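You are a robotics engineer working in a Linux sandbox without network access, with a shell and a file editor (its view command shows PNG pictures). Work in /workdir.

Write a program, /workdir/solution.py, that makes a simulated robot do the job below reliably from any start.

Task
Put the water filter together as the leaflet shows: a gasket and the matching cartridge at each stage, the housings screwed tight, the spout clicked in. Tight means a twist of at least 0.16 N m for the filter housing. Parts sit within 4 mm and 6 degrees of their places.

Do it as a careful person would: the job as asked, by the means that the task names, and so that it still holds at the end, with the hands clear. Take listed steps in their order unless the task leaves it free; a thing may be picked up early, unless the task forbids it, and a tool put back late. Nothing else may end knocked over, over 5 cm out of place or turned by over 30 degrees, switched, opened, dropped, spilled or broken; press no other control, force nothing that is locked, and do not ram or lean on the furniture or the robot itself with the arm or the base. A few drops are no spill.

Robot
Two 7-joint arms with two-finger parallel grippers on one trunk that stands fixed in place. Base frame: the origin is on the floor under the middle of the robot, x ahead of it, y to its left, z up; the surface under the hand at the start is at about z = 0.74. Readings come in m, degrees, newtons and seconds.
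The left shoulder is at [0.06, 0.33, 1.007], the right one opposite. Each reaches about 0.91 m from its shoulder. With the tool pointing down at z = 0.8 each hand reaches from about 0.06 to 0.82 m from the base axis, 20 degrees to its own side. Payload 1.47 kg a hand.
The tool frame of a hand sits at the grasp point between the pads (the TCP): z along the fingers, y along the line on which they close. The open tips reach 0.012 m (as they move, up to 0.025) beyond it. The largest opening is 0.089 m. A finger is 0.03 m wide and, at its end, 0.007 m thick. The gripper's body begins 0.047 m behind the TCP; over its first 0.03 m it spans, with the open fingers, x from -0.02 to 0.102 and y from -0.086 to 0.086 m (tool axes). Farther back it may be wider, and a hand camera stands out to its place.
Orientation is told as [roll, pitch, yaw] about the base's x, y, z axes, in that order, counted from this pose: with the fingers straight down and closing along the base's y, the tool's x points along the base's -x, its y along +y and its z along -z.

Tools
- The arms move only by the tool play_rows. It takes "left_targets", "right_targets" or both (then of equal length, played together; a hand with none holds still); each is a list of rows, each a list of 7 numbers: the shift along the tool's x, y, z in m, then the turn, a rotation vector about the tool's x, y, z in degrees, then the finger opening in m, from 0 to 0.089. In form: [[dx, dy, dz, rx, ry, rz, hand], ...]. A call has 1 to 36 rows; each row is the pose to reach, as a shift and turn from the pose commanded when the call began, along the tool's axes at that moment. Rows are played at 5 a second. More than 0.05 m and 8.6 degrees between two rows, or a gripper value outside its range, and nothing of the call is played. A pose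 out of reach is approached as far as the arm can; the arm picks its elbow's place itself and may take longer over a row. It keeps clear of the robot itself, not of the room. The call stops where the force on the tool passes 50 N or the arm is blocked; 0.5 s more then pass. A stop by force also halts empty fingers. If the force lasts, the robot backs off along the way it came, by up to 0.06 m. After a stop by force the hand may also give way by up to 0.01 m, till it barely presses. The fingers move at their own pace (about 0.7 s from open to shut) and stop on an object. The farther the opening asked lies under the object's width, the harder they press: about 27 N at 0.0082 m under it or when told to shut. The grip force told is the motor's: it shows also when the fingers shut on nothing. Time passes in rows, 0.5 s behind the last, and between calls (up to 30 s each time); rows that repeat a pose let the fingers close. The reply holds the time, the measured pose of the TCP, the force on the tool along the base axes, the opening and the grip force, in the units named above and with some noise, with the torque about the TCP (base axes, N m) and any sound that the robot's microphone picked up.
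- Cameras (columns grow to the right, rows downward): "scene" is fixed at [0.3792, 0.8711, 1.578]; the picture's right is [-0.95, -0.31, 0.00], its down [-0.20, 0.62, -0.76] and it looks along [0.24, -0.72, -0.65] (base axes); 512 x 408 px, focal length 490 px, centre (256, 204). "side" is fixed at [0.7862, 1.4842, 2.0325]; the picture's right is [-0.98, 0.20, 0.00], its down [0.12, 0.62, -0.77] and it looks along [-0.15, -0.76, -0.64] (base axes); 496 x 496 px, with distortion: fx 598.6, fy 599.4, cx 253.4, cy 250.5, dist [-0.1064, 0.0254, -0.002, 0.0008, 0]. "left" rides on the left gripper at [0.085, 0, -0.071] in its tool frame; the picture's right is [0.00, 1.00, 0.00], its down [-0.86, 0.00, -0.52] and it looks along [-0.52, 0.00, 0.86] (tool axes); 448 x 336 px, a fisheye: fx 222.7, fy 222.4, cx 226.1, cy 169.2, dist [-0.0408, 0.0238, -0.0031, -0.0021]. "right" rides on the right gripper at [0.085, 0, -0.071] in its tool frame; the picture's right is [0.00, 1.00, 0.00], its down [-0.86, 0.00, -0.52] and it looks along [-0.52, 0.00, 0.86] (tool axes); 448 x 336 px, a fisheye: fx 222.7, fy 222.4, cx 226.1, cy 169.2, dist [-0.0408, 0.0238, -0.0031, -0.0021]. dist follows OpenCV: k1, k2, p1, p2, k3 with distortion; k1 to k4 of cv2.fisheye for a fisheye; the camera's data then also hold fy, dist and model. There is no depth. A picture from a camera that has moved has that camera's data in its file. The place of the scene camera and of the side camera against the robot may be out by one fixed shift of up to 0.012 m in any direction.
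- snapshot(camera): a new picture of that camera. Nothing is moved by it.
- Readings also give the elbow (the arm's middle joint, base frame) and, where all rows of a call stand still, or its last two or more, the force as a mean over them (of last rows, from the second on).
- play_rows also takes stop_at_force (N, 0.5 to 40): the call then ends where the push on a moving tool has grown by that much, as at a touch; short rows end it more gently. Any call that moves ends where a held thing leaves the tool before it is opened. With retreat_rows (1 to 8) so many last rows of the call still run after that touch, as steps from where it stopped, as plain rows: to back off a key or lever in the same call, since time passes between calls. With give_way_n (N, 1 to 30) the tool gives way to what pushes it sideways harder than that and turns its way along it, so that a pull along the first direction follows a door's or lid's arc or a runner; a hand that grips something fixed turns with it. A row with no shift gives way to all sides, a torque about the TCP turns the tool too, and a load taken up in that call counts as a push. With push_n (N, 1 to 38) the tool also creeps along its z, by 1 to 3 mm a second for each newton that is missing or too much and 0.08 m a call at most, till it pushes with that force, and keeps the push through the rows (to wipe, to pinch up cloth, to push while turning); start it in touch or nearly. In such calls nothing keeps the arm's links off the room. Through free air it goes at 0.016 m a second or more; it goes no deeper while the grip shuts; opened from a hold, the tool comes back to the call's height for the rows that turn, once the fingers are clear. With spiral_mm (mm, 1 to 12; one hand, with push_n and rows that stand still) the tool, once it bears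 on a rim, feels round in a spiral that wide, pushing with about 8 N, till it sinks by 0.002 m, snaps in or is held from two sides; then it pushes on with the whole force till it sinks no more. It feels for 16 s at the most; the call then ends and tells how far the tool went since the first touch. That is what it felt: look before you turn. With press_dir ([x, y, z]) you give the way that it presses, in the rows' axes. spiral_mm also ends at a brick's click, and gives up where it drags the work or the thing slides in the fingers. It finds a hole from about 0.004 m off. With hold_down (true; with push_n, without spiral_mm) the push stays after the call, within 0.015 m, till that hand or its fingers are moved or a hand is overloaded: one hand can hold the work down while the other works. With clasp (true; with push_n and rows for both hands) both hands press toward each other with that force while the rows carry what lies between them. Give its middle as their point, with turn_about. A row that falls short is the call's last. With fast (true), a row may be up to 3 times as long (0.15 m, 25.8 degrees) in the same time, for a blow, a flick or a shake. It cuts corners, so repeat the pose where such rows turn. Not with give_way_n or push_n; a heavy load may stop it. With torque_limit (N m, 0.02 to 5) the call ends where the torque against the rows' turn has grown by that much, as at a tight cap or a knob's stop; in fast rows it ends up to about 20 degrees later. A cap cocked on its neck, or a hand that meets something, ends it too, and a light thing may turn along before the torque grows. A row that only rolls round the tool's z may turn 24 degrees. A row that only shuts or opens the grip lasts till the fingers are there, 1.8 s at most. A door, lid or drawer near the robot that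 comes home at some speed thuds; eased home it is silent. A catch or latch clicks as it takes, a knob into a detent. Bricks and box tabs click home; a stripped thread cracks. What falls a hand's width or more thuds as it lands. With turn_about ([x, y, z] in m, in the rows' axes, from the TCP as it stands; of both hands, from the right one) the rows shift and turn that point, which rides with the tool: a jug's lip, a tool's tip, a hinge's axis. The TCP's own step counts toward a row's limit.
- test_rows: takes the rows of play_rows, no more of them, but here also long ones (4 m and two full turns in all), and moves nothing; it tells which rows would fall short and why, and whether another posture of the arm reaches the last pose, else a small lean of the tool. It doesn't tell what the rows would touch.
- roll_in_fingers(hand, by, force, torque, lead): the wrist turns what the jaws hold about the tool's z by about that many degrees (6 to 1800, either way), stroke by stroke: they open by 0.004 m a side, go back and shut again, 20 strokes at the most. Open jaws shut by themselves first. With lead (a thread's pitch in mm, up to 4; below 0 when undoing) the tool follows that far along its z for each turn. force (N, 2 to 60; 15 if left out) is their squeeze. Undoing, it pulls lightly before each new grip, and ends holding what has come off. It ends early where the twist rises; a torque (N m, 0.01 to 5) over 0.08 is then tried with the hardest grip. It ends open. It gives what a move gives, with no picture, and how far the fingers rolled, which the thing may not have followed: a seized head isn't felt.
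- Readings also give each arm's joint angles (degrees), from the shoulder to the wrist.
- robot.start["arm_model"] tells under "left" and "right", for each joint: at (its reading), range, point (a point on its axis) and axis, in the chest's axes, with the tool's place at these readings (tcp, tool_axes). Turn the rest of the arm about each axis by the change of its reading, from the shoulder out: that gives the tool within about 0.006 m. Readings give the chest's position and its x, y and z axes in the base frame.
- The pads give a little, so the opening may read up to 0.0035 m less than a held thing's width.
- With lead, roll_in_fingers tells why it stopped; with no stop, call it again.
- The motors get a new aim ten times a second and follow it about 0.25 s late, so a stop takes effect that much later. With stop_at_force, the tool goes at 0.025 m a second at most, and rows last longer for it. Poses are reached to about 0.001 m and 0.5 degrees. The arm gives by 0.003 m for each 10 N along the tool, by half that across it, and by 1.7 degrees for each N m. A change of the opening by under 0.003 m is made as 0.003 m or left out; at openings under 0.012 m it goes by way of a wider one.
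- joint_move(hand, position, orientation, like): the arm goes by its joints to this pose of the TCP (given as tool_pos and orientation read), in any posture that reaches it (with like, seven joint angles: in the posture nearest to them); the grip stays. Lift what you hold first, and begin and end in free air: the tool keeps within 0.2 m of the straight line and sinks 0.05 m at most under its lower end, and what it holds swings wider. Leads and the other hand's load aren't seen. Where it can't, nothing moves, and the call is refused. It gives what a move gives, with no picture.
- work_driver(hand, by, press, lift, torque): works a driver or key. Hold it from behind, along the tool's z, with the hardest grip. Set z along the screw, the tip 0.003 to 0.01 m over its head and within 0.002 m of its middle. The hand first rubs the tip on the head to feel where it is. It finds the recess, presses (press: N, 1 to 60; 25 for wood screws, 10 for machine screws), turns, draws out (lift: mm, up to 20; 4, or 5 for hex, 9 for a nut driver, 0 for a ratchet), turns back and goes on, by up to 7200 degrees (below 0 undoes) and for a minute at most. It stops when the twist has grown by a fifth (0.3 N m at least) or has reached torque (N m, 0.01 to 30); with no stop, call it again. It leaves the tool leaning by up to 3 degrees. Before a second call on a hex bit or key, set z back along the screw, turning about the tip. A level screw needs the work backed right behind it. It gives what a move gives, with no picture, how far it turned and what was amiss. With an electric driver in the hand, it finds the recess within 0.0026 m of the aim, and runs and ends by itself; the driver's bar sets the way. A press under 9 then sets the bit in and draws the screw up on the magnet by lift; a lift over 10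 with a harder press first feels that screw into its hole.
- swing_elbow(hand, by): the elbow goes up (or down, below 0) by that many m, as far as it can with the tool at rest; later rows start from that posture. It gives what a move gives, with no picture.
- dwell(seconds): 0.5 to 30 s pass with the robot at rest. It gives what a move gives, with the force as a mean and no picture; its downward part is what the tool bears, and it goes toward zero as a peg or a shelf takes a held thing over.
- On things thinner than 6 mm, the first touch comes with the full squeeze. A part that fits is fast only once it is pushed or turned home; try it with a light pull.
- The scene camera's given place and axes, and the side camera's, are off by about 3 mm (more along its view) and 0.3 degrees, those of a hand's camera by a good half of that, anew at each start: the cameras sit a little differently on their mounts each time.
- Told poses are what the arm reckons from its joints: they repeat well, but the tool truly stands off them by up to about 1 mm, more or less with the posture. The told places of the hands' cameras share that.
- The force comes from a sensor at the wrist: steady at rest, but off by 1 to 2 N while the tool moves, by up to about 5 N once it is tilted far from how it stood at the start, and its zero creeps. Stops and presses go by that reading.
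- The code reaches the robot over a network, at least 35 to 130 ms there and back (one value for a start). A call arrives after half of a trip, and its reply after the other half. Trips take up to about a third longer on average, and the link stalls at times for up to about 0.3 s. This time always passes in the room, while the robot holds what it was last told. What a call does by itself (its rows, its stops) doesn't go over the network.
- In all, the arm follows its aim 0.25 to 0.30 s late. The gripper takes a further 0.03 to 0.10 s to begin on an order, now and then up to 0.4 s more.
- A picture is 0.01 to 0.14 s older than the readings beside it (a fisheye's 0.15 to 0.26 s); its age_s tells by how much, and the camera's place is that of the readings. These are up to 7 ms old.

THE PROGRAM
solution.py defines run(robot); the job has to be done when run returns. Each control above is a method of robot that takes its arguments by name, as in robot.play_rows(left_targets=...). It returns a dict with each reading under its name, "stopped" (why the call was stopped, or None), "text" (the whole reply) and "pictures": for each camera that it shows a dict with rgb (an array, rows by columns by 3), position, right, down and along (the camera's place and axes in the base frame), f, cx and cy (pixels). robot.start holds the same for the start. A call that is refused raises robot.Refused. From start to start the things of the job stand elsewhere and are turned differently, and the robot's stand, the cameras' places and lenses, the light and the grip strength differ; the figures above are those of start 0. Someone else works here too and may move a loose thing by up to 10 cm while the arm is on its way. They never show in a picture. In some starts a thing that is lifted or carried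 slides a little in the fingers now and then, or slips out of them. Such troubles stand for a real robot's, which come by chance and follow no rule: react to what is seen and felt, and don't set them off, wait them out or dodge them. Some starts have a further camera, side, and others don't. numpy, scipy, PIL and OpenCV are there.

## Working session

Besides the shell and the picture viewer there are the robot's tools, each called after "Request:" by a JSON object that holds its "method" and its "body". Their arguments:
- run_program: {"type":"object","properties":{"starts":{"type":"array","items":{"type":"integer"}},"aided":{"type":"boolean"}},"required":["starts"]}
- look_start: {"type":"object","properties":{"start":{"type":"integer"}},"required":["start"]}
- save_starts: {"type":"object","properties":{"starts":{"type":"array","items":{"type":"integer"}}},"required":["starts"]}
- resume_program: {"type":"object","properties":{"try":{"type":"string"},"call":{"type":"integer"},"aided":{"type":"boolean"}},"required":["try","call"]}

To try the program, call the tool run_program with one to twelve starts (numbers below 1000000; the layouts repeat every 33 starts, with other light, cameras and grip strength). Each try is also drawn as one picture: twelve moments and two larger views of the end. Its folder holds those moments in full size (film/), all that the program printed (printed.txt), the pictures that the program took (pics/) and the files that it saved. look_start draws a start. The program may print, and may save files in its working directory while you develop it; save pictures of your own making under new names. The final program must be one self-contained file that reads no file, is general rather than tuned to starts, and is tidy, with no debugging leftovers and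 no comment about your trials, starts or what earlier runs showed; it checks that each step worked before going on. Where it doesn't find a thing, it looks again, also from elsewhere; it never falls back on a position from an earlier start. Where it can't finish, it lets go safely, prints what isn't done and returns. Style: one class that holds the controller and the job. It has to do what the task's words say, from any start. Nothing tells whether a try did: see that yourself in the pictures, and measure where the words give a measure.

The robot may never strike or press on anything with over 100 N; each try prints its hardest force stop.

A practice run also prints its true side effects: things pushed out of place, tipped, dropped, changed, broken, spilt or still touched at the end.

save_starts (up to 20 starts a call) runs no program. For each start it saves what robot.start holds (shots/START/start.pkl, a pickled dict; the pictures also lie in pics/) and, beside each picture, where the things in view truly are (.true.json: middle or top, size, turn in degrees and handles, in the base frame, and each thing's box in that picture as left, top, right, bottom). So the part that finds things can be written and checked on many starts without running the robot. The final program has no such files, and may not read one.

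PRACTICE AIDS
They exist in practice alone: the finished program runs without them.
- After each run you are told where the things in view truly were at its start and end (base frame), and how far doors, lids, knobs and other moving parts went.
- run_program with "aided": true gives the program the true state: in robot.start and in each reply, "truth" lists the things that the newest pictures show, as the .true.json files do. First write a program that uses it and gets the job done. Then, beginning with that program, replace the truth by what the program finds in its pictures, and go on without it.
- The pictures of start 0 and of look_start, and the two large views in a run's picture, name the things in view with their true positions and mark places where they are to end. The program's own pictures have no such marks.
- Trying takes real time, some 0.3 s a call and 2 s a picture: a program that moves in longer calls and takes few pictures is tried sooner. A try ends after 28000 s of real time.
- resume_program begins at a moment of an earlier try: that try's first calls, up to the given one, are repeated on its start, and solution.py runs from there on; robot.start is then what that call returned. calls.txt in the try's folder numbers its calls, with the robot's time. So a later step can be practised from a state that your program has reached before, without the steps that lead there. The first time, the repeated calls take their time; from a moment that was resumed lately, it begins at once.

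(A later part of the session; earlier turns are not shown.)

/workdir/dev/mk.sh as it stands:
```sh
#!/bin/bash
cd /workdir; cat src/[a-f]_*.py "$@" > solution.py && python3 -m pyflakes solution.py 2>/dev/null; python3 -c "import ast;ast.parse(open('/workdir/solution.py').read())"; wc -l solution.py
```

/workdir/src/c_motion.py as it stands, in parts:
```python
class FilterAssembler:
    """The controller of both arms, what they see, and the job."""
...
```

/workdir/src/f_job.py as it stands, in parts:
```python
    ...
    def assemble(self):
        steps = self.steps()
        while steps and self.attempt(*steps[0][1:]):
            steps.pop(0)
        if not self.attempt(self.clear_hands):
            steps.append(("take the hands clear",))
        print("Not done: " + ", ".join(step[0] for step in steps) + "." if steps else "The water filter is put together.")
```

```bash
cd /workdir; cat src/d_seeing.py
```

```text
    # ------------------------------------------------------------------ seeing

    def look(self, hand):
        picture = self.command("snapshot", camera=hand)["pictures"][hand]
        view = new_view(hand, picture, self.pose(hand), self.gap(hand))
        remount(view, self.mounting[hand])
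        return view

    def look_from(self, hand, p, frame):
        """The view from this pose in a list, which is empty if the hand can't get there."""
        self.park(other(hand))
        return [self.look(hand)] if self.travel(hand, self.drawn_in(hand, p, frame[:, 2]), frame) else []

    def look_at(self, hand, target, yaw, distance, steepness):
        """Looks at the target from `steepness` above the level, clear of the fingers."""
        frame = tool_frame(yaw, max(0.0, 70 - steepness))
        eye = target + distance * (np.sin(np.radians(steepness)) * UP - np.cos(np.radians(steepness)) * heading(yaw))
        return self.look_from(hand, eye - frame @ CAMERA_PLACE, frame)

    def occluders(self, part):
        return self.things(part) + [self.held(hand) for hand in HANDS if self.load[hand]]

    def borne_out(self, part, views, others, searching=False):
        """Whether the views prove the part. More is asked in a search than in a look at where it should be."""
        if not views:
            return False
        if not searching:
            return score_of(part, views, others) > PROOF[part.kind][2]
        return (np.array(evidence(part, views, others)) > (0.15, *PROOF[part.kind][:2])).all()

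    def known(self, kind):
        return [thing for thing in self.loose if thing.kind == kind]

    def forget(self, part):
        self.loose = [thing for thing in self.loose if thing is not part]

    def tray_under(self, p):
        return next((tray for tray in self.known("tray") if distance_to(tray, at_height(p, TABLE)) < 0.001), None)

    def floor_under(self, points):
        """The height of the table, or of the base or tray on it, under each point."""
        return TABLE + np.max([high * (plan < 0) for thing in (self.base, *self.known("tray"))
                               for plan, _, high in prisms_of(thing, *local_coordinates(thing, points))], 0)

    def rest(self, part):
        """Lets a ring, or a round part that seems about upright, come to rest on what is under it."""
        tray, level = self.tray_under(part.foot), lean_of(part) < 6
        if level:
            part.foot, part.axes = at_height(middle(part), part.foot[2]), tray.axes if tray else np.eye(3)
        rim = part.foot + 0.9 * SIZE[part.kind][0] * heading(np.arange(0, 360, 5.0)) @ part.axes.T
        floor = self.floor_under(rim)
        if part.kind == "gasket":
            borne_all_round = min(np.roll(floor, start)[:len(rim) // 2].max() for start in range(len(rim)))
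            part.foot[2] += (borne_all_round if level else floor.min()) - rim[:, 2].min()
        elif level:
            part.foot[2] = min((floor.min(), RIB_TOP if tray else BOSS_TOP), key=lambda z: abs(z - part.foot[2]))

    def locate(self, part, views):
        """Fits a resting thing to the views, and tells whether it is really there."""
        others, in_holder = self.occluders(part), part.kind == "spout" and lean_of(part) < 6
        if part.kind in ("base", "tray"):
            refine(part, views, (0.004, 0.004, 0, 0, 0, 2), (6, 3, 2, 2), others)
        elif in_holder:
            refine(part, views, (0.002, 0.002, 0.0005, 1, 1, 3), (3, 2, 2), others)
        else:
            if len(views) > 1:
                refine(part, views, (0.005, 0.005, 0.003, 4, 4, 6), others=others)
                self.rest(part)
            refine(part, views, (0.003, 0.003, 0.0002, 0, 0, 3 * (lean_of(part) > 45)), others=others)
        return self.borne_out(part, views, others, searching=len(views) > 1 and not in_holder)

    def crowds(self, part):
        """Whether the thing would lie where another one is, or in the leaflet."""
        if part.kind == "tray":
            return any(distance_to(thing, part.foot) < 0.05 for thing in (self.base, *self.known("tray")))
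        spheres = part_spheres(part)
        return (spheres[:, 0] + spheres[:, 3]).max() > LEAFLET_FOOT + 0.01 or any(np.linalg.norm(middle(thing) - middle(part)) < 0.02
                   or (distance_to(thing, spheres[:, :3]) - spheres[:, 3]).min() < -0.004
                   for thing in self.things() if thing.kind != "tray")

    def candidates(self, kind, scans):
        """Where a thing of this kind may be, each with the views that show the place."""
        if kind == "spout":
            for tray, (views, low, high) in product(self.known("tray"), scans):
                if (low < tray.foot[:2]).all() and (tray.foot[:2] < high).all():
                    yield moved(new_part(kind, SPOUT_HOLDER, turn([0, -1, 0], 2)), pose_of(tray)), views
        found = [(score, part, views) for views, low, high in scans for score, part in guesses(kind, views, low, high)]
        tried = []
        for _, part, views in sorted(found, key=lambda entry: -entry[0])[:150]:
            if len(tried) < 12 and not self.crowds(part) and all(np.linalg.norm(middle(part) - p) > 0.008 for p in tried):
                tried.append(middle(part))
                yield part, views

    def take_stock(self, scans):
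        """Checks the known things against the scans, and looks in them for the missing ones."""
        for thing, (views, low, high) in product(list(self.loose), scans):
            if (low < thing.foot[:2]).all() and (thing.foot[:2] < high).all() and not self.locate(thing, views):
                self.forget(thing)
        for kind in COUNT:
            for part, views in self.candidates(kind, scans) if self.missing(kind) else ():
                if self.locate(part, views) and not self.crowds(part):
                    if kind == "housing" and lean_of(part) > 45 and ribbing(part, views, 0.009) > ribbing(part, views, 0.112):
                        part = new_part(kind, along(part, SIZE[kind][1]), part.axes * [1, -1, -1])
                        self.locate(part, views)
                    self.loose.append(part)
                if not self.missing(kind):
                    break

    def missing(self, kind):
        return COUNT[kind] - sum(thing.kind == kind for thing in (*self.loose, *self.fitted, *self.load.values()) if thing)

    def scan(self, offset, yaws=(15, 55, 95), distance=0.34):
        """Views of one part of the table from several sides, and the corners of that part."""
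        y = self.table_middle + offset
        hand = "left" if y > 0 else "right"
        centre = np.array([0.70 if offset else 0.62, y, 0.77])
        views = [view for yaw in yaws for view in self.look_at(hand, centre, side_of(hand) * yaw, distance, 62)]
        if len(views) < 2:
            raise RuntimeError("the table can't be looked over")
        return views, np.array([TABLE_FRONT + 0.02, y - 0.2]), np.array([LEAFLET_FOOT + 0.02, y + 0.2])

    def search(self, kind, near):
        """Looks over the table, first round `near`, till all things of this kind are found."""
        offsets = sorted((-0.35, 0, 0.35), key=lambda offset: abs(self.table_middle + offset - near[1]))
        for manner, offset in product(({}, {"yaws": (0, 35, 75, 120), "distance": 0.3}), offsets):
            if self.missing(kind):
                self.take_stock([self.scan(offset, **manner)])
        if not self.known(kind):
            raise RuntimeError(f"no {kind} is to be found")

    def find_base(self, hand):
        side = side_of(hand)
        for y, yaw in ((0.1, 0), (0.2, -20), (0.0, 20)):
            views = self.look_from(hand, np.array([0.48, side * y, 1.03]), tool_frame(side * yaw, 12))
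            for _, base in guesses("base", views, (0.5, -0.25), (0.8, 0.25))[:3] if views else ():
                refine(base, views, (0.01, 0.01, 0, 0, 0, 3), (8, 5, 3, 2))
                if self.borne_out(base, views, (), searching=True):
                    self.base = base
                    return views
        raise RuntimeError("the filter's base is not to be found")

    def check_base(self, hand):
        """Fits the base anew to what this hand sees, which also takes out most of the arm's own error. Gives the views."""
        views = [self.look(hand)]
        if not self.locate(self.base, views):
            self.find_base(hand)
            raise RuntimeError("the base is not where it was")
        return views

    def fit_load(self, hand, views, slides, swings, play):
        """The best fit of the load to the views, among these slides and swings in the fingers, and its score."""
        (p, frame), others = self.pose(hand), self.things()
        pads, across = p + 0.012 * frame[:, 2], frame[:, 1]
        parts = [moved(self.load[hand], (pads + swung @ (p - pads - slide * UP), swung @ frame))
                 for slide, swung in product(slides, [turn(across, swing) for swing in swings])]
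        sideways = unit(np.cross(across, parts[0].axes[:, 2]))
        part = best_fit(parts, views, (0.0025, 0.0007, play, 0.7, 2.5, 0.5), others,
                        np.c_[sideways, across, np.cross(sideways, across)])
        return moved(part, inverse((p, frame))), score_of(part, views, others)

    def load_has_shifted(self, hand, views):
        """Whether the load has plainly slid or swung in the fingers; if so, it is known anew."""
        score = self.fit_load(hand, views, [0], [0], 0.001)[1]
        if score < PROOF[self.load[hand].kind][2] + 0.1:
            load, better = self.fit_load(hand, views, np.arange(-0.006, 0.031, 0.006), range(-40, 41, 5), 0.003)
            if better > max(score + 0.25, PROOF[load.kind][2]):
                self.load[hand] = load
                return True
        return False

    def inspect_load(self, hand):
        """Finds how the load really sits in the fingers. Tells whether that is about as it was.

        The fingers hide the spout, and the palm a part that is held by its side: the other hand looks at those too.
        """
        load, views = self.load[hand], [self.look(hand)]
        if load.kind == "spout" or angle_between(load.axes[:, 2], -UP) > 35:
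            for view in self.look_at(other(hand), middle(self.held(hand)), 58 * side_of(hand), 0.32, 30):
                mask_gripper(view, self.pose(hand), self.gap(hand))
                views.append(view)
            self.park(other(hand))
        shifted = load.kind != "gasket" and self.load_has_shifted(hand, views)
        if load.kind == "gasket":
            fitted, score = self.fit_load(hand, views, (0, 0.005, -0.005), (0, -6, 6, -14, 14), 0.003)
        elif len(views) > 1:
            fitted, score = self.fit_load(hand, views, (0, -0.006, 0.006, -0.012, 0.012), (0, -3, 3, -7, 7), 0.003)
        else:
            fitted, score = self.fit_load(hand, views, [0], [0], 0.0005)
        if score > PROOF[load.kind][2]:
            self.load[hand] = fitted
        return not shifted

    def calibrate(self, hand):
        """Finds the base, and how the camera really sits on the hand, by turning the hand over the base."""
        views = self.find_base(hand)
        self.table_middle = self.base.foot[1]
        side = side_of(hand)
        p = np.array([self.base.foot[0] - 0.025, self.table_middle + side * 0.05, 0.925])
        frames = [tool_frame(bearing(p - SHOULDER[hand]) + 180 + side * twist) for twist in range(160, -161, -80)]
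        views += self.look_from(hand, p, frames[0])
        views += [self.look(hand) for frame in frames[1:] if self.swing_to(hand, p, frame)]
        self.mounting[hand] += refine(self.base, views, (0.01, 0.01, 0.0007, 0.2, 0.2, 3), (8, 5, 3, 2, 2), camera_spread=1)
        self.base = new_part("base", at_height(self.base.foot, TABLE), turn(UP, bearing(self.base.axes[:, 0])))
        if len(views) < 4 or not self.borne_out(self.base, views, (), searching=True):
            raise RuntimeError(f"the {hand} camera doesn't agree with its hand")

    def read_labels(self):
        """The cartridge that each stage takes, by the coloured marks on the base's front, or else as on the leaflet."""
        marks = np.array([[self.on_base(stage + y, z, -BASE_HALF[0]) for y in (0.029, 0.033) for z in (0.756, 0.76)]
                          for stage in STAGES])
        for hand, yaw in (("left", 0), ("left", -20), ("right", 15)):
            for view in self.look_at(hand, marks.mean((0, 1)), yaw, 0.22, 40):
                light, blue = (sample(image, project(view, marks)).mean(1) for image in (view.rgb.max(-1), view.maps["blue"]))
                darkest = np.argmin(light + 255 * (blue == blue.max()))
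                if blue.max() > 0.5 and light[darkest] < 0.6 * light.max():
                    return [{darkest: "carbon", blue.argmax(): "mineral"}.get(i, "sediment") for i in range(3)]
        return CARTRIDGES

    def survey(self):
        scans = []
        for hand, offset in (("right", -0.35), ("left", 0.35)):
            self.calibrate(hand)
            scans.append(self.scan(offset))
        self.take_stock(scans)
        self.cartridges = self.read_labels()
```

```bash
cd /workdir; cat src/e_handling.py
```

```text
    # ------------------------------------------------------------------ choosing grips

    def effort(self, hand, p, frame, rise, kind, ignore):
        """How awkward it is to stand at this pose, to rise from it and to back off; infinite if it can't be done."""
        crosswise, twist = self.crosswise(hand, p, frame[:, 2]), self.twist(hand, p, frame)
        if crosswise > 0.75 or not self.reaches(hand, p + rise * UP, frame) or not self.reaches(hand, p, frame):
            return np.inf
        ways = [0 * UP, rise / 2 * UP, rise * UP, -0.03 * frame[:, 2], -0.06 * frame[:, 2]]
        room = self.clearance([(p + way, frame) for way in ways], gripper_spheres(OPENINGS[kind][0]), ignore).min()
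        return (np.inf if room < 0.0015 else 2500 * max(0.0, 0.012 - room)) + 25 * crosswise ** 2 \
            + 0.02 * abs(twist - self.twist_now(hand)) + 0.3 * max(0.0, abs(twist - 180) - 160)

    def grip(self, part, drop, spin, lean):
        """The pose of the tool in the part's frame, with the fingertips clear of what the part rests on."""
        frame = tool_frame(spin, lean)
        point = np.array([-0.012 * (part.kind == "spout" and abs(lean) < 45), 0, SIZE[part.kind][1] - drop])
        p, axes = chained(pose_of(part), (point, frame))
        half = OPENINGS[part.kind][0] / 2 + 0.007
        sweep = np.outer((1, -1), np.linspace(0.02, half, 8)).ravel()
        tips = p + lattice(np.linspace(-0.015, 0.015, 10), sweep, [0.012], 0)[:, :3] @ axes.T
        height = p[2] - self.floor_under(tips).max() - 0.001 - abs(axes[2, :2]) @ [0.015, half]
        depth = tip_reach(OPENINGS[part.kind][2]) - height / max(-axes[2, 2], 0.1)
        return point - np.clip(depth, 0, 0.022) * frame[:, 2], frame

    def placements(self, hand, load, berth, steepest):
        """The poses of the tool that put this load at the berth, the handiest first."""
        rise, found = berth.hover - berth.foot[2], []
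        if angle_between(load.axes[:, 2], -UP) <= steepest:
            for spin in berth.spins:
                p, frame = chained((berth.foot, self.base.axes @ turn(UP, spin)), inverse(pose_of(load)))
                found.append((self.effort(hand, p, frame, rise, load.kind, berth.support), (p, frame)))
        return handiest(found)

    def lift_for(self, part):
        """How far a part has to rise to be clear of what it stands on or in."""
        on_base = distance_to(self.base, at_height(part.foot, BASE_TOP)) < 0.001
        return max(0.06 if part.kind == "spout" else 0.02, (HEIGHTS[part.kind][0] - part.foot[2]) * on_base)

    def plans(self, part, berth, steepest):
        """The hands and grips that take the part to the berth, the handiest first."""
        on_ribs = part.kind == "gasket" and abs(part.foot[2] - RIB_TOP) < 0.002 and lean_of(part) < 1
        lift, found = self.lift_for(part), []
        for drop, lean, spins in HOLDS[part.kind]:
            downward = [spin for spin in ((0, 180) if on_ribs else spins) if abs(lean) <= steepest
                        and (tilt := part.axes[2] @ tool_frame(spin, lean))[2] < -0.68 and abs(tilt[1]) < 0.3]
            grips = [self.grip(part, drop, spin, lean) for spin in downward]
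            for hand in HANDS:
                picks = []
                for grip in grips:
                    p, frame = chained(pose_of(part), grip)
                    effort = self.effort(hand, p, frame, lift, part.kind, part)
                    effort += 0.4 * abs(lean) + 40 * abs(frame[2, 1]) + 30 * np.linalg.norm(p - SHOULDER[hand])
                    effort += 2000 * max(0.0, (middle(part) - p) @ frame[:, 2]) * (part.kind == "gasket")
                    picks.append((effort, (hand, grip)))
                found += [(effort, (hand, grip)) for effort, (_, grip) in sorted(picks, key=lambda entry: entry[0])[:2]
                          if effort < np.inf
                          and (not berth or self.placements(hand, new_part(part.kind, *inverse(grip)), berth, steepest))]
        return handiest(found)

    def berth(self, kind, y, any_way_round=False):
        """The place on the base that a part is carried to."""
        hover, z = HEIGHTS[kind]
        return SimpleNamespace(kind=kind, y=y, foot=self.on_base(y, BOSS_TOP if kind == "gasket" else z), hover=hover,
                               spins=ALL_ROUND if any_way_round or kind != "spout" else [0], support=self.base)

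    def free_spots(self, kind):
        """Places on the table in front of the base where there is room for a part, and both hands can reach it."""
        spots = [np.array([TABLE_FRONT + 0.085, y, TABLE]) for y in (0, -0.08, 0.08, -0.15, 0.15, -0.22, 0.22)]
        return [SimpleNamespace(kind=kind, foot=p, hover=TABLE + 0.025, spins=ALL_ROUND, support=None) for p in spots
                if min(distance_to(thing, p + 0.01 * UP) for thing in self.things()) > 0.05]

    def stands(self, kind):
        """Places where a part can stand while the hand takes a new hold."""
        return [self.berth(kind, SOCKET, any_way_round=True)] if kind == "spout" else self.free_spots(kind)

    # ------------------------------------------------------------------ taking and carrying

    def approach(self, hand, part, grip, back):
        """Stands `back` behind the grip and looks at the part once more. Tells whether the hand got there."""
        p, frame = chained(pose_of(part), grip)
        views = self.look_from(hand, p - back * frame[:, 2], frame)
        if views and not self.locate(part, views):
            self.forget(part)
            raise RuntimeError(f"the {part.kind} is not where it was")
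        return bool(views)

    def close_on(self, hand, kind, p, frame):
        """Puts the open fingers round a part, and shuts them."""
        _, shut, width = OPENINGS[kind]
        self.settle(hand, p - 0.035 * frame[:, 2], frame)
        if self.shift(hand, 0.035 * frame[:, 2], step=0.005, rest=1, stop_at_force=6)["stopped"]:
            raise RuntimeError(f"the fingers met something on their way to the {kind}")
        self.set_fingers(hand, shut, rest=4)
        too_stiff = kind == "gasket" and self.readings[hand + "_finger_force"] > 8
        if not self.grips(hand) or abs(self.gap(hand) - width) > 0.005 or too_stiff:
            self.set_fingers(hand, OPENINGS[kind][0])
            raise RuntimeError(f"the fingers missed the {kind}")

    def is_round_boss(self, part, y):
        """Whether this is a ring that lies round the boss of that stage, or hangs on it."""
        return part.kind == "gasket" and np.linalg.norm((part.foot - self.on_base(y, TABLE))[:2]) < 0.017

    def fetch(self, berth):
        """Picks up a part for the berth, with a grip that serves there or else at a stand. Gives the hand."""
        kind = berth.kind
        if self.missing(kind):
            self.search(kind, self.last_seen)
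        parts = sorted((part for part in self.known(kind) if not any(self.is_round_boss(part, y) for y in STAGES)),
                       key=lambda part: (lean_of(part) > 45, np.linalg.norm(part.foot - berth.foot)))
        goals = [(berth, 26)] + [(stand, 110) for stand in self.stands(kind)[:2]] + [(None, 110)]
        for (goal, steepest), part in product(goals, parts):
            self.last_seen = part.foot
            for hand, grip in self.plans(part, goal, steepest)[:5]:
                self.opening[hand] = OPENINGS[kind][0]
                if self.approach(hand, part, grip, 0.13) and self.approach(hand, part, grip, 0.06) \
                        and self.arm_can(hand, [chained(pose_of(part), grip)]):
                    self.forget(part)
                    self.close_on(hand, kind, *chained(pose_of(part), grip))
                    self.load[hand] = new_part(kind, *inverse(grip))
                    self.shift(hand, self.lift_for(part) * UP, step=0.01)
                    return hand
        self.loose = [thing for thing in self.loose if thing.kind != kind]
        raise RuntimeError(f"there is no way to take the {kind}")

    def upright_at(self, hand, foot, frame=None):
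        """The pose of the tool, near `frame`, at which its load stands upright with its foot at this place."""
        frame = self.aim[hand][1] if frame is None else frame
        frame = turn_between(frame @ self.load[hand].axes[:, 2], UP) @ frame
        return foot - frame @ self.load[hand].foot, frame

    def prove_hold(self, hand, berth):
        """Touches the table with the load to learn how far it has slid, and looks how it leans.

        Tells whether the hold is good enough to go on with.
        """
        spots = sorted(self.free_spots(berth.kind), key=lambda spot: abs(spot.foot[1] - berth.foot[1]))
        for spot, (_, frame) in product(spots[:3], self.placements(hand, self.load[hand], berth, 32)[:3]):
            if self.travel(hand, *self.upright_at(hand, spot.foot + 0.028 * UP, frame)):
                slide = self.touch(hand, TABLE)
                self.shift(hand, 0.02 * UP, step=0.01, rest=2)
                return self.inspect_load(hand) and slide < 0.006
        return False

    def hover(self, hand, berth, steepest=32):
        """Holds the load right over its berth. Tells whether this hold allows that."""
        for _, frame in self.placements(hand, self.load[hand], berth, steepest)[:4]:
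            if self.travel(hand, *self.upright_at(hand, at_height(berth.foot, berth.hover), frame)):
                self.glide(hand, rest=1)
                views = self.check_base(hand)
                if berth.kind == "spout":
                    self.inspect_load(hand)
                elif berth.kind != "gasket" and self.load_has_shifted(hand, views):
                    return False
                self.settle(hand, *self.upright_at(hand, self.on_base(berth.y, berth.hover)))
                return True
        return False

    def touch(self, hand, level):
        """Lowers the load onto a surface at this height. Gives how much lower it hangs than was thought."""
        slide = self.lower(hand, level - 0.014) - level
        self.load[hand].foot = self.load[hand].foot - slide * self.pose(hand)[1][2]
        return slide

    def lower(self, hand, z, step=0.002):
        """Lowers the load till its foot is at this height or it touches. Gives the height of its foot."""
        self.shift(hand, (z - self.held(hand).foot[2]) * UP, step=step, rest=1, stop_at_force=4)
        return self.held(hand).foot[2]

    def let_go(self, hand):
        """Opens the fingers and draws them off the part. Gives the part."""
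        part, self.load[hand] = self.held(hand), None
        self.last_seen = part.foot
        self.set_fingers(hand, OPENINGS[part.kind][0], rest=3)
        self.withdraw(hand)
        return part

    def withdraw(self, hand, back=0.06):
        p, frame = self.aim[hand]
        self.glide(hand, self.drawn_in(hand, p - back * frame[:, 2], frame[:, 2]), step=0.012, rest=1)

    def set_down(self, hand):
        """Stands the load on a free spot of the table, or the spout loosely in its socket."""
        load = self.load[hand]
        for stand in self.stands(load.kind):
            if load.kind == "spout":
                if self.hover(hand, stand, 115):
                    self.find_socket(hand)
                    self.loose.append(self.let_go(hand))
                    return
            elif any(self.travel(hand, p + 0.025 * UP, frame) for p, frame in self.placements(hand, load, stand, 115)[:3]):
                self.glide(hand, rest=1)
                self.inspect_load(hand)
                self.glide(hand, *self.upright_at(hand, stand.foot + 0.015 * UP), rest=1)
                self.lower(hand, TABLE - 0.015)
                self.loose.append(new_part(load.kind, at_height(self.let_go(hand).foot, TABLE)))
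                return
        self.lay_down(hand)

    def lay_down(self, hand):
        """Puts the load on a free spot of the table as it hangs, with its top towards the robot if it lies."""
        load, frame = self.load[hand], self.aim[hand][1]
        if lean_of(self.held(hand)) > 45:
            frame = turn(UP, 180 - bearing(frame @ load.axes[:, 2])) @ frame
        spheres = part_spheres(moved(load, (0 * UP, frame)))
        lowest = at_height(spheres.mean(0), (spheres[:, 2] - spheres[:, 3]).min())
        for spot in self.free_spots(load.kind):
            if self.travel(hand, spot.foot + 0.025 * UP - lowest, frame):
                self.lower(hand, self.held(hand).foot[2] - 0.035)
                self.loose.append(self.let_go(hand))
                return
        raise RuntimeError("there is no place to put the part down")

    def bring(self, berth):
        """Gets a part to hover over the berth, taking a new hold on the way if need be. Gives the hand."""
        for _ in range(4):
            hand = next((hand for hand in HANDS if self.load[hand]), None) or self.fetch(berth)
            if (berth.kind in ("gasket", "spout") or self.prove_hold(hand, berth)) and self.hover(hand, berth):
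                return hand
            self.set_down(hand)
        raise RuntimeError(f"the {berth.kind} can't be brought to its place")
```

```bash
cd /workdir; cat src/f_job.py; cat dev/dbg3.py dev/x2.py dev/mock.py dev/lint.py dev/ed.py
```

```text
    # ------------------------------------------------------------------ the job

    def seen_at(self, kind, y, views):
        """The part that the views show in or on this place of the base; None if they show none.

        One view doesn't tell the height of a tall part, which then is the one that was felt.
        """
        seat, others = self.seat(kind, y), self.things()
        parts, spread = [seat], (0.002, 0.002, 0.0005, 1, 1, 1)
        if kind == "gasket" or len(views) > 1:
            parts.append(new_part(kind, seat.foot + 0.006 * UP, seat.axes))
            spread = (0.003, 0.003, 0.004, 5, 5, 1)
        if kind == "gasket":
            parts += [new_part(kind, seat.foot + 0.008 * UP + off * heading(yaw), turn(heading(yaw + 90), 18))
                      for off, yaw in product((0.002, 0.007, 0.012), np.arange(0, 360, 45.0))]
        part = best_fit(parts, views, spread, others)
        return part if self.borne_out(part, views, others) else None

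    def sits(self, part, y):
        off = middle(part) - middle(self.seat(part.kind, y))
        return max(np.hypot(*off[:2]), abs(off[2])) < 0.004 and lean_of(part) < 6 and (part.kind != "spout" or "snap" in self.heard)

    def nearer_hand(self, y):
        return "left" if self.on_base(y, TABLE)[1] > 0 else "right"

    def fit(self, kind, y, put_in):
        """Brings a part to its place and puts it in, unless one that was lost from sight is there already."""
        part = None
        self.loose = [thing for thing in self.loose if not self.is_round_boss(thing, y)]
        if self.missing(kind):
            target = middle(self.seat(kind, y))
            part = self.seen_at(kind, y, [view for yaw in (-30, 30) for view in self.look_at(self.nearer_hand(y), target, yaw, 0.25, 55)])
        if not part:
            hand = self.bring(self.berth(kind, y))
            put_in(hand, y)
            self.let_go(hand)
            part = self.seen_at(kind, y, [self.look(hand)])
        if part and kind == "gasket" and not self.sits(part, y):
            part = self.ease_down(part, y)
        if not part or not self.sits(part, y):
            self.loose += [part] if part and kind != "gasket" else []
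            raise RuntimeError(f"the {kind} is not seen to sit in its place")
        self.fitted.append(moved(self.seat(kind, y), inverse(pose_of(self.base))))

    def lower_tips(self, hand, z, step):
        """Lowers the load till the fingertips are at this height."""
        spheres, (p, frame) = gripper_spheres(self.gap(hand)), self.pose(hand)
        tips = p[2] + (spheres[:, :3] @ frame[2] - spheres[:, 3]).min()
        self.lower(hand, self.held(hand).foot[2] - (tips - z), step)

    def put_gasket_in(self, hand, y):
        """The ring is carried squeezed to an oval; it is round again once it is down over the spigot."""
        self.lower_tips(hand, BOSS_TOP + 0.003, 0.005)
        self.glide(hand, rest=2)
        if self.gap(hand) < 0.05:
            raise RuntimeError("the gasket isn't round")
        self.inspect_load(hand)
        self.settle(hand, *self.upright_at(hand, self.on_base(y, self.held(hand).foot[2])))
        self.lower_tips(hand, BASE_TOP + 0.002, 0.002)

    def ease_down(self, ring, y):
        """Nudges the low side of a ring that hangs on its boss inwards, and presses it down. Gives the ring as it is then."""
        hand, low = self.nearer_hand(y), unit(at_height(ring.axes[:, 2], 0))
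        over = lambda p, tips, gap: at_height(p, tips + tip_reach(gap))
        frame = min((tool_frame(bearing(low) + spin) for spin in (90, -90)),
                    key=lambda frame: abs(self.twist(hand, ring.foot, frame) - 180))
        self.opening[hand] = 0.066
        if not self.look_from(hand, over(ring.foot, 0.83, 0.066), frame):
            raise RuntimeError("the gasket is out of reach")
        self.check_base(hand)
        self.glide(hand, over(ring.foot, BASE_TOP + 0.002, 0.0575), step=0.005, stop_at_force=4)
        self.opening[hand] = 0.0575
        self.glide(hand, over(self.on_base(y, TABLE) - 0.0025 * low, BASE_TOP + 0.002, 0.0575), step=0.002, rest=2)
        self.opening[hand] = 0.064
        self.glide(hand, over(self.on_base(y, TABLE), BASE_TOP + 0.002, 0.0575), rest=1)
        self.shift(hand, 0.025 * UP, step=0.01)
        self.set_fingers(hand, 0.047)
        self.glide(hand, over(self.on_base(y, TABLE), BASE_TOP + 0.004, 0.047), step=0.003, stop_at_force=4)
        self.withdraw(hand, 0.03)
        self.opening[hand] = OPENINGS["gasket"][0]
        self.withdraw(hand, 0.03)
        return self.seen_at("gasket", y, [self.look(hand)])

    def sink(self, hand, z, margin):
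        """Lowers the load to its seat at this height; where it bears on a rim just above, it feels for the way in."""
        self.lower(hand, z + 0.025, step=0.005)
        if z + margin < self.lower(hand, z - 0.008) < z + 0.022:
            self.glide(hand, rest=4, push_n=8, spiral_mm=4, press_dir=self.down(hand))
        if self.held(hand).foot[2] > z + margin:
            raise RuntimeError(f"the {self.load[hand].kind} doesn't go down to its seat")

    def put_cartridge_in(self, hand, _):
        self.sink(hand, BOSS_TOP, 0.007)

    def put_housing_on(self, hand, _):
        self.sink(hand, HEIGHTS["housing"][1], 0.0022)

    def find_socket(self, hand):
        """Touches the socket's rim with the spout, then tries places round its middle till the stem goes in."""
        self.settle(hand, *self.upright_at(hand, self.on_base(SOCKET, HEIGHTS["spout"][0], -0.009)))
        self.touch(hand, SOCKET_TOP)
        for radius, yaw in [(0.0, 0), *product((0.0013, 0.0026), (0, 180, 60, 240, 120, 300))]:
            self.shift(hand, (SOCKET_TOP + 0.006 - self.held(hand).foot[2]) * UP)
            self.settle(hand, *self.upright_at(hand, self.on_base(SOCKET, SOCKET_TOP + 0.006) + radius * heading(yaw)))
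            if self.lower(hand, SOCKET_TOP - 0.02) < SOCKET_TOP - 0.006:
                return
        raise RuntimeError("the spout doesn't go into its socket")

    def put_spout_in(self, hand, _):
        self.find_socket(hand)
        self.heard = ""
        for _ in range(3):
            if "snap" not in self.heard:
                self.glide(hand, rest=5, push_n=19, press_dir=self.down(hand))
        self.shift(hand, ARM_GIVE * self.readings[hand + "_wrist_force"][2] * UP, step=0.004)
        if "snap" not in self.heard:
            raise RuntimeError("the spout doesn't click in")

    def fit_gasket(self, stage):
        self.fit("gasket", STAGES[stage], self.put_gasket_in)

    def fit_cartridge(self, stage):
        self.fit(self.cartridges[stage], STAGES[stage], self.put_cartridge_in)

    def fit_housing(self, stage):
        self.fit("housing", STAGES[stage], self.put_housing_on)

    def fit_spout(self):
        self.fit("spout", SOCKET, self.put_spout_in)

    def screw_housing(self, stage):
        y, z = STAGES[stage], HEIGHTS["housing"][1] + SIZE["housing"][1] - 0.012
        hand = self.nearer_hand(y)
        frame = tool_frame(bearing(self.on_base(y, z) - SHOULDER[hand]) + 270)
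        self.park(other(hand))
        self.opening[hand] = OPENINGS["housing"][0]
        if not self.travel(hand, self.on_base(y, z + 0.05), frame):
            raise RuntimeError("the housing is out of reach")
        self.check_base(hand)
        self.close_on(hand, "housing", self.on_base(y, z), frame)
        reply = self.command("roll_in_fingers", hand=hand, by=1800, force=20, torque=TIGHT_TORQUE, lead=THREAD_PITCH)
        self.aim[hand], self.opening[hand] = self.pose(hand), OPENINGS["housing"][0]
        self.withdraw(hand)
        self.rolled[y] += abs(reply["fingers rolled"])
        if "torque asked for" not in (reply["stopped"] or "") or self.rolled[y] < 0.75 * THREAD_ANGLE:
            raise RuntimeError("the housing isn't screwed down")

    def recover(self):
        """Takes the hands up and away from whatever went wrong."""
        for hand in HANDS:
            if self.load[hand]:
                if self.held(hand).foot[2] < HEIGHTS[self.load[hand].kind][0] - 0.002:
                    self.shift(hand, self.lift_for(self.held(hand)) * UP, step=0.01)
            elif self.aim[hand][0][2] < 1.0:
                if self.grips(hand):
                    self.set_fingers(hand, min(WIDE_OPEN, self.gap(hand) + 0.018))
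                self.withdraw(hand, 0.08)

    def attempt(self, step, *arguments):
        """Runs a step till it works, within reason. Tells whether it did."""
        for tries in range(8):
            try:
                if tries:
                    self.recover()
                step(*arguments)
                return True
            except (RuntimeError, self.robot.Refused) as trouble:
                print(f"Trouble: {trouble}.")
        return False

    def clear_hands(self):
        for hand in HANDS:
            if self.load[hand]:
                self.set_down(hand)
            self.park(hand)

    def steps(self):
        stages = list(enumerate(("left", "middle", "right")))
        return [("find the parts", self.survey),
                *[(f"seat the {name} gasket", self.fit_gasket, i) for i, name in stages[::-1]],
                *[(f"seat the {name} cartridge", self.fit_cartridge, i) for i, name in stages[::-1]],
                *[(f"{verb} the {name} housing", step, i) for i, name in stages
                  for verb, step in (("put on", self.fit_housing), ("tighten", self.screw_housing))],
                ("click the spout in", self.fit_spout)]

    def assemble(self):
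        steps = self.steps()
        while steps and self.attempt(*steps[0][1:]):
            steps.pop(0)
        if not self.attempt(self.clear_hands):
            steps.append(("take the hands clear",))
        print("Not done: " + ", ".join(step[0] for step in steps) + "." if steps else "The water filter is put together.")


import pickle, builtins, time, traceback, re
def log(*a):
    with open('log.txt','a') as f: builtins.print(*a,file=f)
np.set_printoptions(precision=1,suppress=True,linewidth=200)
def mm(v): return '['+' '.join('%.1f'%(1000*x) for x in np.atleast_1d(v))+']'
def print(*a): log('!!',*a); builtins.print(*a)
class Dbg(FilterAssembler):
    def __init__(s,robot):
        super().__init__(robot); s.views=[]; s.tag=''; s.truth=[]; s.ncall=0; s.tv=0; s.states={}; s.nc=0
    def t(s): return '%d/%d'%(s.readings['time_s'],s.ncall)
    def squeeze(s,h): return s.readings[h+'_finger_force']
    def J(s,h): return 'J'+str([int(j) for j in s.joints(h)])
    def command(s,name,**k):
        r=super().command(name,**k); s.ncall+=1
        if name=='snapshot':
            s.truth=r.get('truth') or []; h=k['camera']
            p=dict(r['pictures'][h]); p['rgb']=cv2.imencode('.png',p['rgb'])[1]
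            s.views.append(dict(tag=s.tag,hand=h,pic=p,pose=s.pose(h),gap=s.gap(h),truth=s.truth,mount=s.mounting[h].copy(),load=s.load[h] and vars(s.load[h]).copy(),oload=s.load[other(h)] and vars(s.held(other(h))).copy(),opose=s.pose(other(h)),ogap=s.gap(other(h)),things=[vars(t).copy() for t in s.things()],t=s.t()))
        heard=[l for l in r['text'].split('\n') if l.startswith('heard')]
        if heard: log('  ',s.t(),name,heard)
        if r['stopped'] and 'changed by as much' not in r['stopped']: log('  ',s.t(),name,'STOP',r['stopped'][:160])
        if name=='roll_in_fingers': log('  ',s.t(),'rolled',r['fingers rolled'],r['strokes'],mm(s.pose(k['hand'])[0]))
        if 'spiral_mm' in k: log('  ',s.t(),'FEEL')
        return r
    def err(s,part):
        T=[t for t in s.truth if part.kind in t['name']]
        if not T: return 'tilt %.1f'%lean_of(part)
        c=middle(part)
        if part.kind=='spout': c=c-0.028*part.axes[:,0]
        t=min(T,key=lambda t:np.linalg.norm(np.array(t['centre'])-c)); e=c-t['centre']
        if part.kind in('base','tray'): e[2]=0
        return 'err %s tilt %.1f/%s'%(mm(e),lean_of(part),t['tilt'])+(' yaw %.1f/%s'%(bearing(part.axes[:,0]),t['yaw']+90) if part.kind in('base','tray','spout') else '')
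    def borne_out(s,part,views,others,**k):
        ok=super().borne_out(part,views,others,**k)
        if views:
            ev=evidence(part,views,others)
            if ok or len(views)<3 or ev[1]>0.25: log('    ','v%d'%(len(s.views)-1),part.kind,'OK' if ok else 'NO',len(views),'ev %.2f %.2f %.2f'%ev,'sc %.2f'%(ev[1]+ev[2]/2),mm(middle(part)),s.err(part))
        return ok
    def arm_can(s,hand,poses):
        ok=super().arm_can(hand,poses); s.ncall+=1; s.nc+=not ok
        return ok
    def travel(s,hand,p,frame,**k):
        s.nc=0; ok=super().travel(hand,p,frame,**k)
        if not ok or s.nc: log('  ',s.t(),'travel ok' if ok else 'TRAVEL FAILED',hand,mm(p),frame[:,2],'tw %d lag %.1f cannot %d'%(s.twist(hand,p,frame),s.lag(hand),s.nc),s.J(hand))
        return ok
    def straighten(s,hand):
        a=s.J(hand); super().straighten(hand); log('  ',s.t(),'STRAIGHTEN',hand,a,s.J(hand))
    def attempt(s,step,*a):
        s.tag=step.__name__+str(a); log(s.t(),s.tag,'cpu %d'%time.process_time())
        s.states[s.ncall]=pickle.dumps({k:v for k,v in vars(s).items() if k not in('robot','views','states','readings','truth')})
        return super().attempt(step,*a)
    def close_on(s,hand,kind,p,frame):
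        try: super().close_on(hand,kind,p,frame)
        finally: log('  ',s.t(),'grip',hand,kind,'lean %d twist %d'%(angle_between(frame[:,2],-UP),s.twist(hand,p,frame)),'gap',s.gap(hand),s.squeeze(hand),'miss',mm(s.pose(hand)[0]-p),'Fz',s.readings[hand+'_wrist_force'][2])
    def lower(s,hand,z,*a,**k):
        r=super().lower(hand,z,*a,**k); log('  ',s.t(),'lower to',mm(z),'got',mm(s.held(hand).foot),'F',s.readings[hand+'_wrist_force'],'gap',s.gap(hand),s.squeeze(hand),'lean %d twist %d'%(angle_between(s.aim[hand][1][:,2],-UP),s.twist_now(hand))); return r
    def inspect_load(s,hand):
        a=s.load[hand]; r=super().inspect_load(hand); b=s.load[hand]
        log('     in hand change',r,mm(b.foot-a.foot),np.degrees(Rotation.from_matrix(b.axes@a.axes.T).as_rotvec())); return r
    def fit_load(s,hand,view,slides,swings,play):
        l,sc=super().fit_load(hand,view,slides,swings,play); p=moved(l,s.pose(hand)); log('       fit_load v%d'%(len(s.views)-1),len(slides),len(swings),'score %.2f'%sc,s.err(p)); return l,sc
    def set_down(s,hand):
        log('  ',s.t(),'SET DOWN'); return super().set_down(hand)
    def scan(s,*a,**k):
        log('  ',s.t(),'scan',a,k); return super().scan(*a,**k)
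def go(s,f):
    t0=time.time()
    try: f()
    except Exception: log(traceback.format_exc()); builtins.print('CRASHED')
    finally: log(s.t(),'real %d'%(time.time()-t0)); pickle.dump(s.views,open('views.pkl','wb')); pickle.dump(s.states,open('states.pkl','wb'))
def run(robot):
    s=Dbg(robot); go(s,s.assemble)

class X(Dbg):
    dropped=False
    def drop(s,hand):
        if not s.dropped:
            s.dropped=True; log('   DROP at',mm(s.held(hand).foot)); s.opening[hand]=0.016; s.glide(hand,rest=3)
            s.command('dwell',seconds=1.0); s.check_load(hand)
    def mode(s): return int(abs(s.robot.start['left_tool_pos'][0]*1e4+s.robot.start['pictures']['left']['f']*1e3))%4
    def fetch(s,b):
        h=super().fetch(b)
        if s.mode()==0: s.drop(h)
        return h
    def inspect_load(s,h):
        if s.mode()==1: s.drop(h)
        return super().inspect_load(h)
    def find_socket(s,h):
        if s.mode()>=2 and not s.dropped:
            s.shift(h,np.array([-0.012,0.006,0])*(1 if s.mode()==2 else -1),rest=2); s.drop(h)
        return super().find_socket(h)
    def steps(s):
        S=super().steps(); return S[:1]+[S[-1]]
def run(robot):
    s=X(robot); log('mode',s.mode()); go(s,s.assemble)
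import sys,time,glob; sys.path.insert(0,'/workdir/dev')
import common
exec(''.join(open(f).read() for f in sorted(glob.glob('/workdir/src/[a-f]_*.py'))))
np.set_printoptions(precision=3,suppress=True,linewidth=220)
def wrapped(a): return (a+180)%360-180
class Rob:
    class Refused(Exception): pass
    def __init__(s,st):
        s.start={k:v for k,v in st.items() if k!='pictures'}; s.r=dict(s.start); s.t=0
    def test_rows(s,**k): return {'text':'ok'}
    def play_rows(s,**k):
        h='left' if 'left_targets' in k else 'right'; R=np.array(k[h+'_targets']); assert len(R)<=36
        d=np.diff(np.vstack([np.zeros(7),R]),axis=0); assert np.linalg.norm(d[:,:3],axis=1).max()<0.05
        rot=Rotation.from_rotvec(np.vstack([np.zeros(3),R[:,3:6]]),degrees=True); assert np.degrees((rot[:-1].inv()*rot[1:]).magnitude()).max()<8.6
        c=s.c; p,F=c.pose(h); tw=c.twist_now(h)
        for row in R:
            q=p+F@row[:3]; G=F@Rotation.from_rotvec(row[3:6],degrees=True).as_matrix(); tw+=wrapped(c.twist(h,q,G)-tw)
        s.set(h,q,G,tw); s.t+=0.2*len(R)+0.8
        g=R[-1,6]; w={v[1]:v[2] for v in OPENINGS.values()}; s.r[h+'_finger_gap']=0.054 if g==0.032 and abs(q[0]-0.645)<0.02 and q[2]<0.825 and c.load[h] and abs(q[1]-c.table_middle)<0.14 else w.get(g,g); s.r[h+'_finger_force']=(3 if g==0.032 else 20)*(g in w)
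        return dict(s.r,stopped=None,text='',time_s=s.t,heard='snap')
    def set(s,h,q,G,tw):
        s.r[h+'_tool_pos']=q; s.r[h+'_orientation']=Rotation.from_matrix(G@FINGERS_DOWN).as_euler('xyz',degrees=True); s.r[h+'_joint angles']=[0,0,0,90,0,65,(tw-180)*(1 if h=='left' else -1)]
    def roll_in_fingers(s,**k): s.t+=80; return dict(s.r,stopped='the twist at the wrist rose to the torque asked for',text='',**{'fingers rolled':1080})
class M(FilterAssembler):
    def look(s,h): return 1
    def locate(s,p,v): return True
    def inspect_load(s,h): return True
    def load_has_shifted(s,h,v): return False
    def seen_at(s,k,y,v): return s.seat(k,y)
    def sits(s,p,y): return True
    def survey(s): s.cartridges=list(CARTRIDGES)
    def lower(s,h,z,*a,**k):
        kind=s.load[h].kind; return super().lower(h,max(z,TABLE if z<TABLE else HEIGHTS[kind][1]),*a,**k)
    def close_on(s,h,kind,p,F):
        s.out.append('%s%s:%d'%(kind[0],h[0].upper(),angle_between(F[:,2],-UP))); super().close_on(h,kind,p,F)
    def set_down(s,h): s.out.append('RELAY(%d)'%angle_between(s.load[h].axes[:,2],-UP)); super().set_down(h)
    def travel(s,h,p,F,**k):
        ok=super().travel(h,p,F,**k)
        if not ok: s.out.append('x')
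        return ok
def world(i,rng):
    T=common.truth(i); out=[]
    for t in T:
        n=t['name']; c=np.array(t['centre'],float); k=next((k for k in SIZE if k in n),None)
        if k=='spout':
            p=new_part(k,at_height(c,0.743)+0.031*heading(t['yaw']+90),turn(UP,t['yaw']+90)@turn([0,-1,0],2)); ax=turn(UP,t['yaw']+90); out+=[p,new_part('tray',p.foot-ax@SPOUT_HOLDER,ax)]
        elif k=='gasket': out.append(new_part(k,at_height(c,RIB_TOP),turn(UP,t['yaw']+90)))
        elif k and t['tilt']<45: out.append(new_part(k,at_height(c,TRAY_FLOOR)))
        elif k: out.append(('L',k,c))
    G=[p for p in out if getattr(p,'kind','')=='gasket']; m=np.mean([g.foot for g in G],0); out.append(new_part('tray',at_height(m,TABLE)+G[0].axes@[0.038,0,0],G[0].axes))
    P=[p for p in out if not isinstance(p,tuple)]
    for _,k,c in [p for p in out if isinstance(p,tuple)]:
        for _ in range(500):
            ax=turn(UP,rng.uniform(0,360))@turn([0,-1,0],90); p=new_part(k,c-ax[:,2]*0.0605,ax); sp=part_spheres(p)
            if all((distance_to(q,sp[:,:3])-sp[:,3]).min()>(-0.003 if q.kind=='tray' else 0.003) for q in P): break
        P.append(p)
    return P
BY={0:-.012,1:-.012,2:.088,3:.088,4:.088,8:.088,9:.038,11:.038,12:-.062,15:.088,16:.038,17:-.112,18:-.062,19:.038,31:-.112,32:-.062}
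if __name__=='__main__':
  for i in eval(sys.argv[1]):
    rng=np.random.default_rng(i+1000*int(sys.argv[2]) if len(sys.argv)>2 else i)
    r=Rob(common.load(i)); c=M(r); r.c=c; c.out=[]; c.loose=world(i,rng); c.table_middle=BY.get(i,-.012); c.base=new_part('base',[.645,c.table_middle,TABLE])
    L=[round(bearing(p.axes[:,2])) for p in c.loose if lean_of(p)>45]
    t=time.process_time()
    try: c.assemble()
    except RuntimeError as e: c.out.append('FAIL '+str(e))
    print(i,L,'t %d cpu %d'%(r.t,time.process_time()-t),*c.out,flush=True)
import ast,builtins,sys,symtable,re
src=open('/workdir/solution.py').read()
top=symtable.symtable(src,'s','exec')
defined={s.get_name() for s in top.get_symbols() if s.is_assigned() or s.is_imported() or s.is_namespace()}
def walk(t):
    for s in t.get_symbols():
        if s.is_global() and s.is_referenced() and s.get_name() not in defined and not hasattr(builtins,s.get_name()): print('undefined',s.get_name(),'in',t.get_name())
    for c in t.get_children(): walk(c)
walk(top)
tree=ast.parse(src)
for n in sorted(defined):
    if len(re.findall(r'\b'+n+r'\b',src))<2: print('unused',n)
cls=[n for n in tree.body if isinstance(n,ast.ClassDef)][0]
meths={f.name for f in cls.body if isinstance(f,ast.FunctionDef)}
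attrs={n.attr for n in ast.walk(cls) if isinstance(n,ast.Attribute) and isinstance(n.value,ast.Name) and n.value.id=='self' and isinstance(n.ctx,ast.Store)}
used={n.attr for n in ast.walk(cls) if isinstance(n,ast.Attribute) and isinstance(n.value,ast.Name) and n.value.id=='self' and isinstance(n.ctx,ast.Load)}
print('no such',used-meths-attrs,'unused',(meths|attrs)-used-{'__init__','assemble'})
for f in ast.walk(tree):
    if isinstance(f,ast.FunctionDef):
        st={n.id for n in ast.walk(f) if isinstance(n,ast.Name) and isinstance(n.ctx,ast.Store)}|{a.arg for a in f.args.args}
        ld={n.id for n in ast.walk(f) if isinstance(n,ast.Name) and isinstance(n.ctx,ast.Load)}
        u=st-ld-{'_','self'}
        if u and f.lineno<cls.end_lineno: print('unused local',f.name,u)
print('long lines',[i+1 for i,l in enumerate(src.split('\n')[:cls.end_lineno]) if len(l)>120].__len__())
def sub(path, old, new, count=1):
    s=open(path).read()
    assert old in s, (path, old[:70])
    open(path,'w').write(s.replace(old,new,count))
def between(path, a, b, new):
    s=open(path).read(); i=s.index(a); j=s.index(b,i) if b else len(s)
    open(path,'w').write(s[:i]+new+s[j:])
A,B,C,D,E,F=['/workdir/src/'+n for n in('a_head.py','b_vision.py','c_motion.py','d_seeing.py','e_handling.py','f_job.py')]
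```

```bash
cd /workdir; cat dev/q14.py dev/sv.py; cat > dev/final.py <<'EOF'


def run(robot):
    FilterAssembler(robot).assemble()
EOF
dev/mk.sh dev/final.py; python3 dev/lint.py; ls runs | tail -20
```

```text
# replays the spout searches of the drop trials
from sv import *
import re
class T(S):
    def missing(s,k): return int(k=='spout')
    def borne_out(s,part,views,others,**k):
        ok=pv.FilterAssembler.borne_out(s,part,views,others,**k)
        if part.kind=='spout':
            t=near(s.truth,'spout',part.foot); e=middle(part)-0.028*part.axes[:,0]-t['centre'] if t else np.ones(3)
            s.rec.append((ok,evidence(part,views,others),e,lean_of(part),t and t['tilt'],s.crowds(part)))
        return False if part.kind=='spout' else ok
def one(job):
    run,n,off,cnt=job
    D=[d for d in ALL if d['id'].startswith(run+':') and int(d['t'].split('/')[1])>n][:cnt]
    if len(D)<2: return job,[]
    things=[SimpleNamespace(**t) for t in D[0]['things']]; base=[t for t in things if t.kind=='base'][0]
    s=T(base,[t for d in D for t in d['truth']]); s.loose=[t for t in things if t.kind not in('base','spout')]
    t=time.time(); s.take_stock([([MK(d) for d in D],np.array([TABLE_FRONT+.02,base.foot[1]+off-.2]),np.array([LEAFLET_FOOT+.02,base.foot[1]+off+.2]))])
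    return job+(round(time.time()-t),),s.rec
if __name__=='__main__':
    jobs=[]
    for f in sorted(glob.glob('/workdir/runs/%s/log.txt'%sys.argv[1])):
        txt=open(f).read(); txt=txt[txt.index('DROP'):] if 'DROP' in txt else ''
        jobs+=[(f.split('/')[-2],int(n),float(o),4 if k else 3) for n,o,k in re.findall(r'/(\d+) scan \(([-\d.]+),\) \{(.*)\}',txt)]
    for job,rec in multiprocessing.Pool(2).map(one,jobs):
        T_=[r for r in rec if np.linalg.norm(r[2])<0.008]; F_=[r for r in rec if np.linalg.norm(r[2])>=0.008]
        f=lambda r:'%s %.2f %.2f %s tilt %.0f/%s%s'%('OK' if r[0] else 'no',*r[1][1:],mm(r[2]),r[3],r[4],' crowded'*int(r[5]))
        k=lambda r:r[1][1]+r[1][2]/2
        print(job,'TRUE',f(max(T_,key=k)) if T_ else '-','| FALSE',f(max(F_,key=k)) if F_ else '-','| first', next((mm(r[2]) for r in rec if r[0] and not r[5]),None))
# replays every three- or four-view scan of the logged runs; lists the evidence of true and false candidates
import sys; sys.path.insert(0,'/workdir/dev')
from al import *
import pv,collections,multiprocessing
exec(''.join(open('/workdir/src/'+n).read() for n in('c_motion.py','d_seeing.py','e_handling.py','f_job.py')),vars(pv))
class S(pv.FilterAssembler):
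    def __init__(s,base,truth):
        s.base=base; s.loose=[]; s.fitted=[]; s.load={'left':None,'right':None}; s.table_middle=base.foot[1]; s.truth=truth; s.rec=[]; s.ribbed=1
    def missing(s,k): return 1 if k!='tray' else super().missing(k)
    def borne_out(s,part,views,others,**k):
        c=middle(part)-(0.028*part.axes[:,0] if part.kind=='spout' else 0); t=near(s.truth,part.kind,c); e=c-t['centre']
        if part.kind=='tray': e[2]=0
        true=np.linalg.norm(e)<0.006
        s.rec.append((part.kind,true,evidence(part,views,others),super().borne_out(part,views,others,**k),e,s.crowds(part),middle(part))); return true
def one(run):
    D=[d for d in ALL if d['id'].startswith(run+':') and 'survey' in d['tag']]
    if len(D)<19: return run,[]
    truth=list({(t['name'],tuple(t['centre'])):t for d in D for t in d['truth']}.values())
    base=[SimpleNamespace(**t) for t in D[17]['things'] if t['kind']=='base'][0]; s=S(base,truth)
    scans=[([MK(d) for d in D[a:a+3]],np.array([TABLE_FRONT+.02,base.foot[1]+o-.2]),np.array([LEAFLET_FOOT+.02,base.foot[1]+o+.2])) for a,o in((6,-.35),(15,.35))]
    s.take_stock(scans); n=collections.Counter(t.kind for t in s.loose)
    if any(n[k]!=COUNT[k] for k in COUNT): print(run,'COUNT',dict(n))
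    return run,s.rec
if __name__=='__main__':
    runs=sorted({d['id'].split(':')[0] for d in ALL})
    R=multiprocessing.Pool(2).map(one,runs); pickle.dump(R,open('sv.pkl','wb'))
    np.set_printoptions(precision=2)
    for k in COUNT:
        for true in(True,False):
            L=[(run,r) for run,rec in R for r in rec if r[0]==k and r[1]==true and not r[5]]
            if not L: continue
            A=np.array([r[2] for _,r in L]); q=[0,5,50] if true else [50,95,100]; sc=A[:,1]+.5*A[:,2]
            print(k,true,len(A),'edge',np.percentile(A[:,1],q),'con',np.percentile(A[:,2],q),'score',np.percentile(sc,q),'wrong',sum(r[3]!=true for _,r in L), *(('err',np.abs([r[4] for _,r in L]).max(0)*1000) if true else (L[sc.argmax()][0],mm(L[sc.argmax()][1][4]))))
1487 solution.py
unused run
no such set() unused set()
long lines 21
025_start130
025_start131
026_start101
026_start112
026_start116
026_start120
026_start127
026_start130
026_start22
026_start23
026_start25
026_start26
026_start27
026_start29
027_start0
027_start10
027_start12
027_start17
027_start6
027_start8
```

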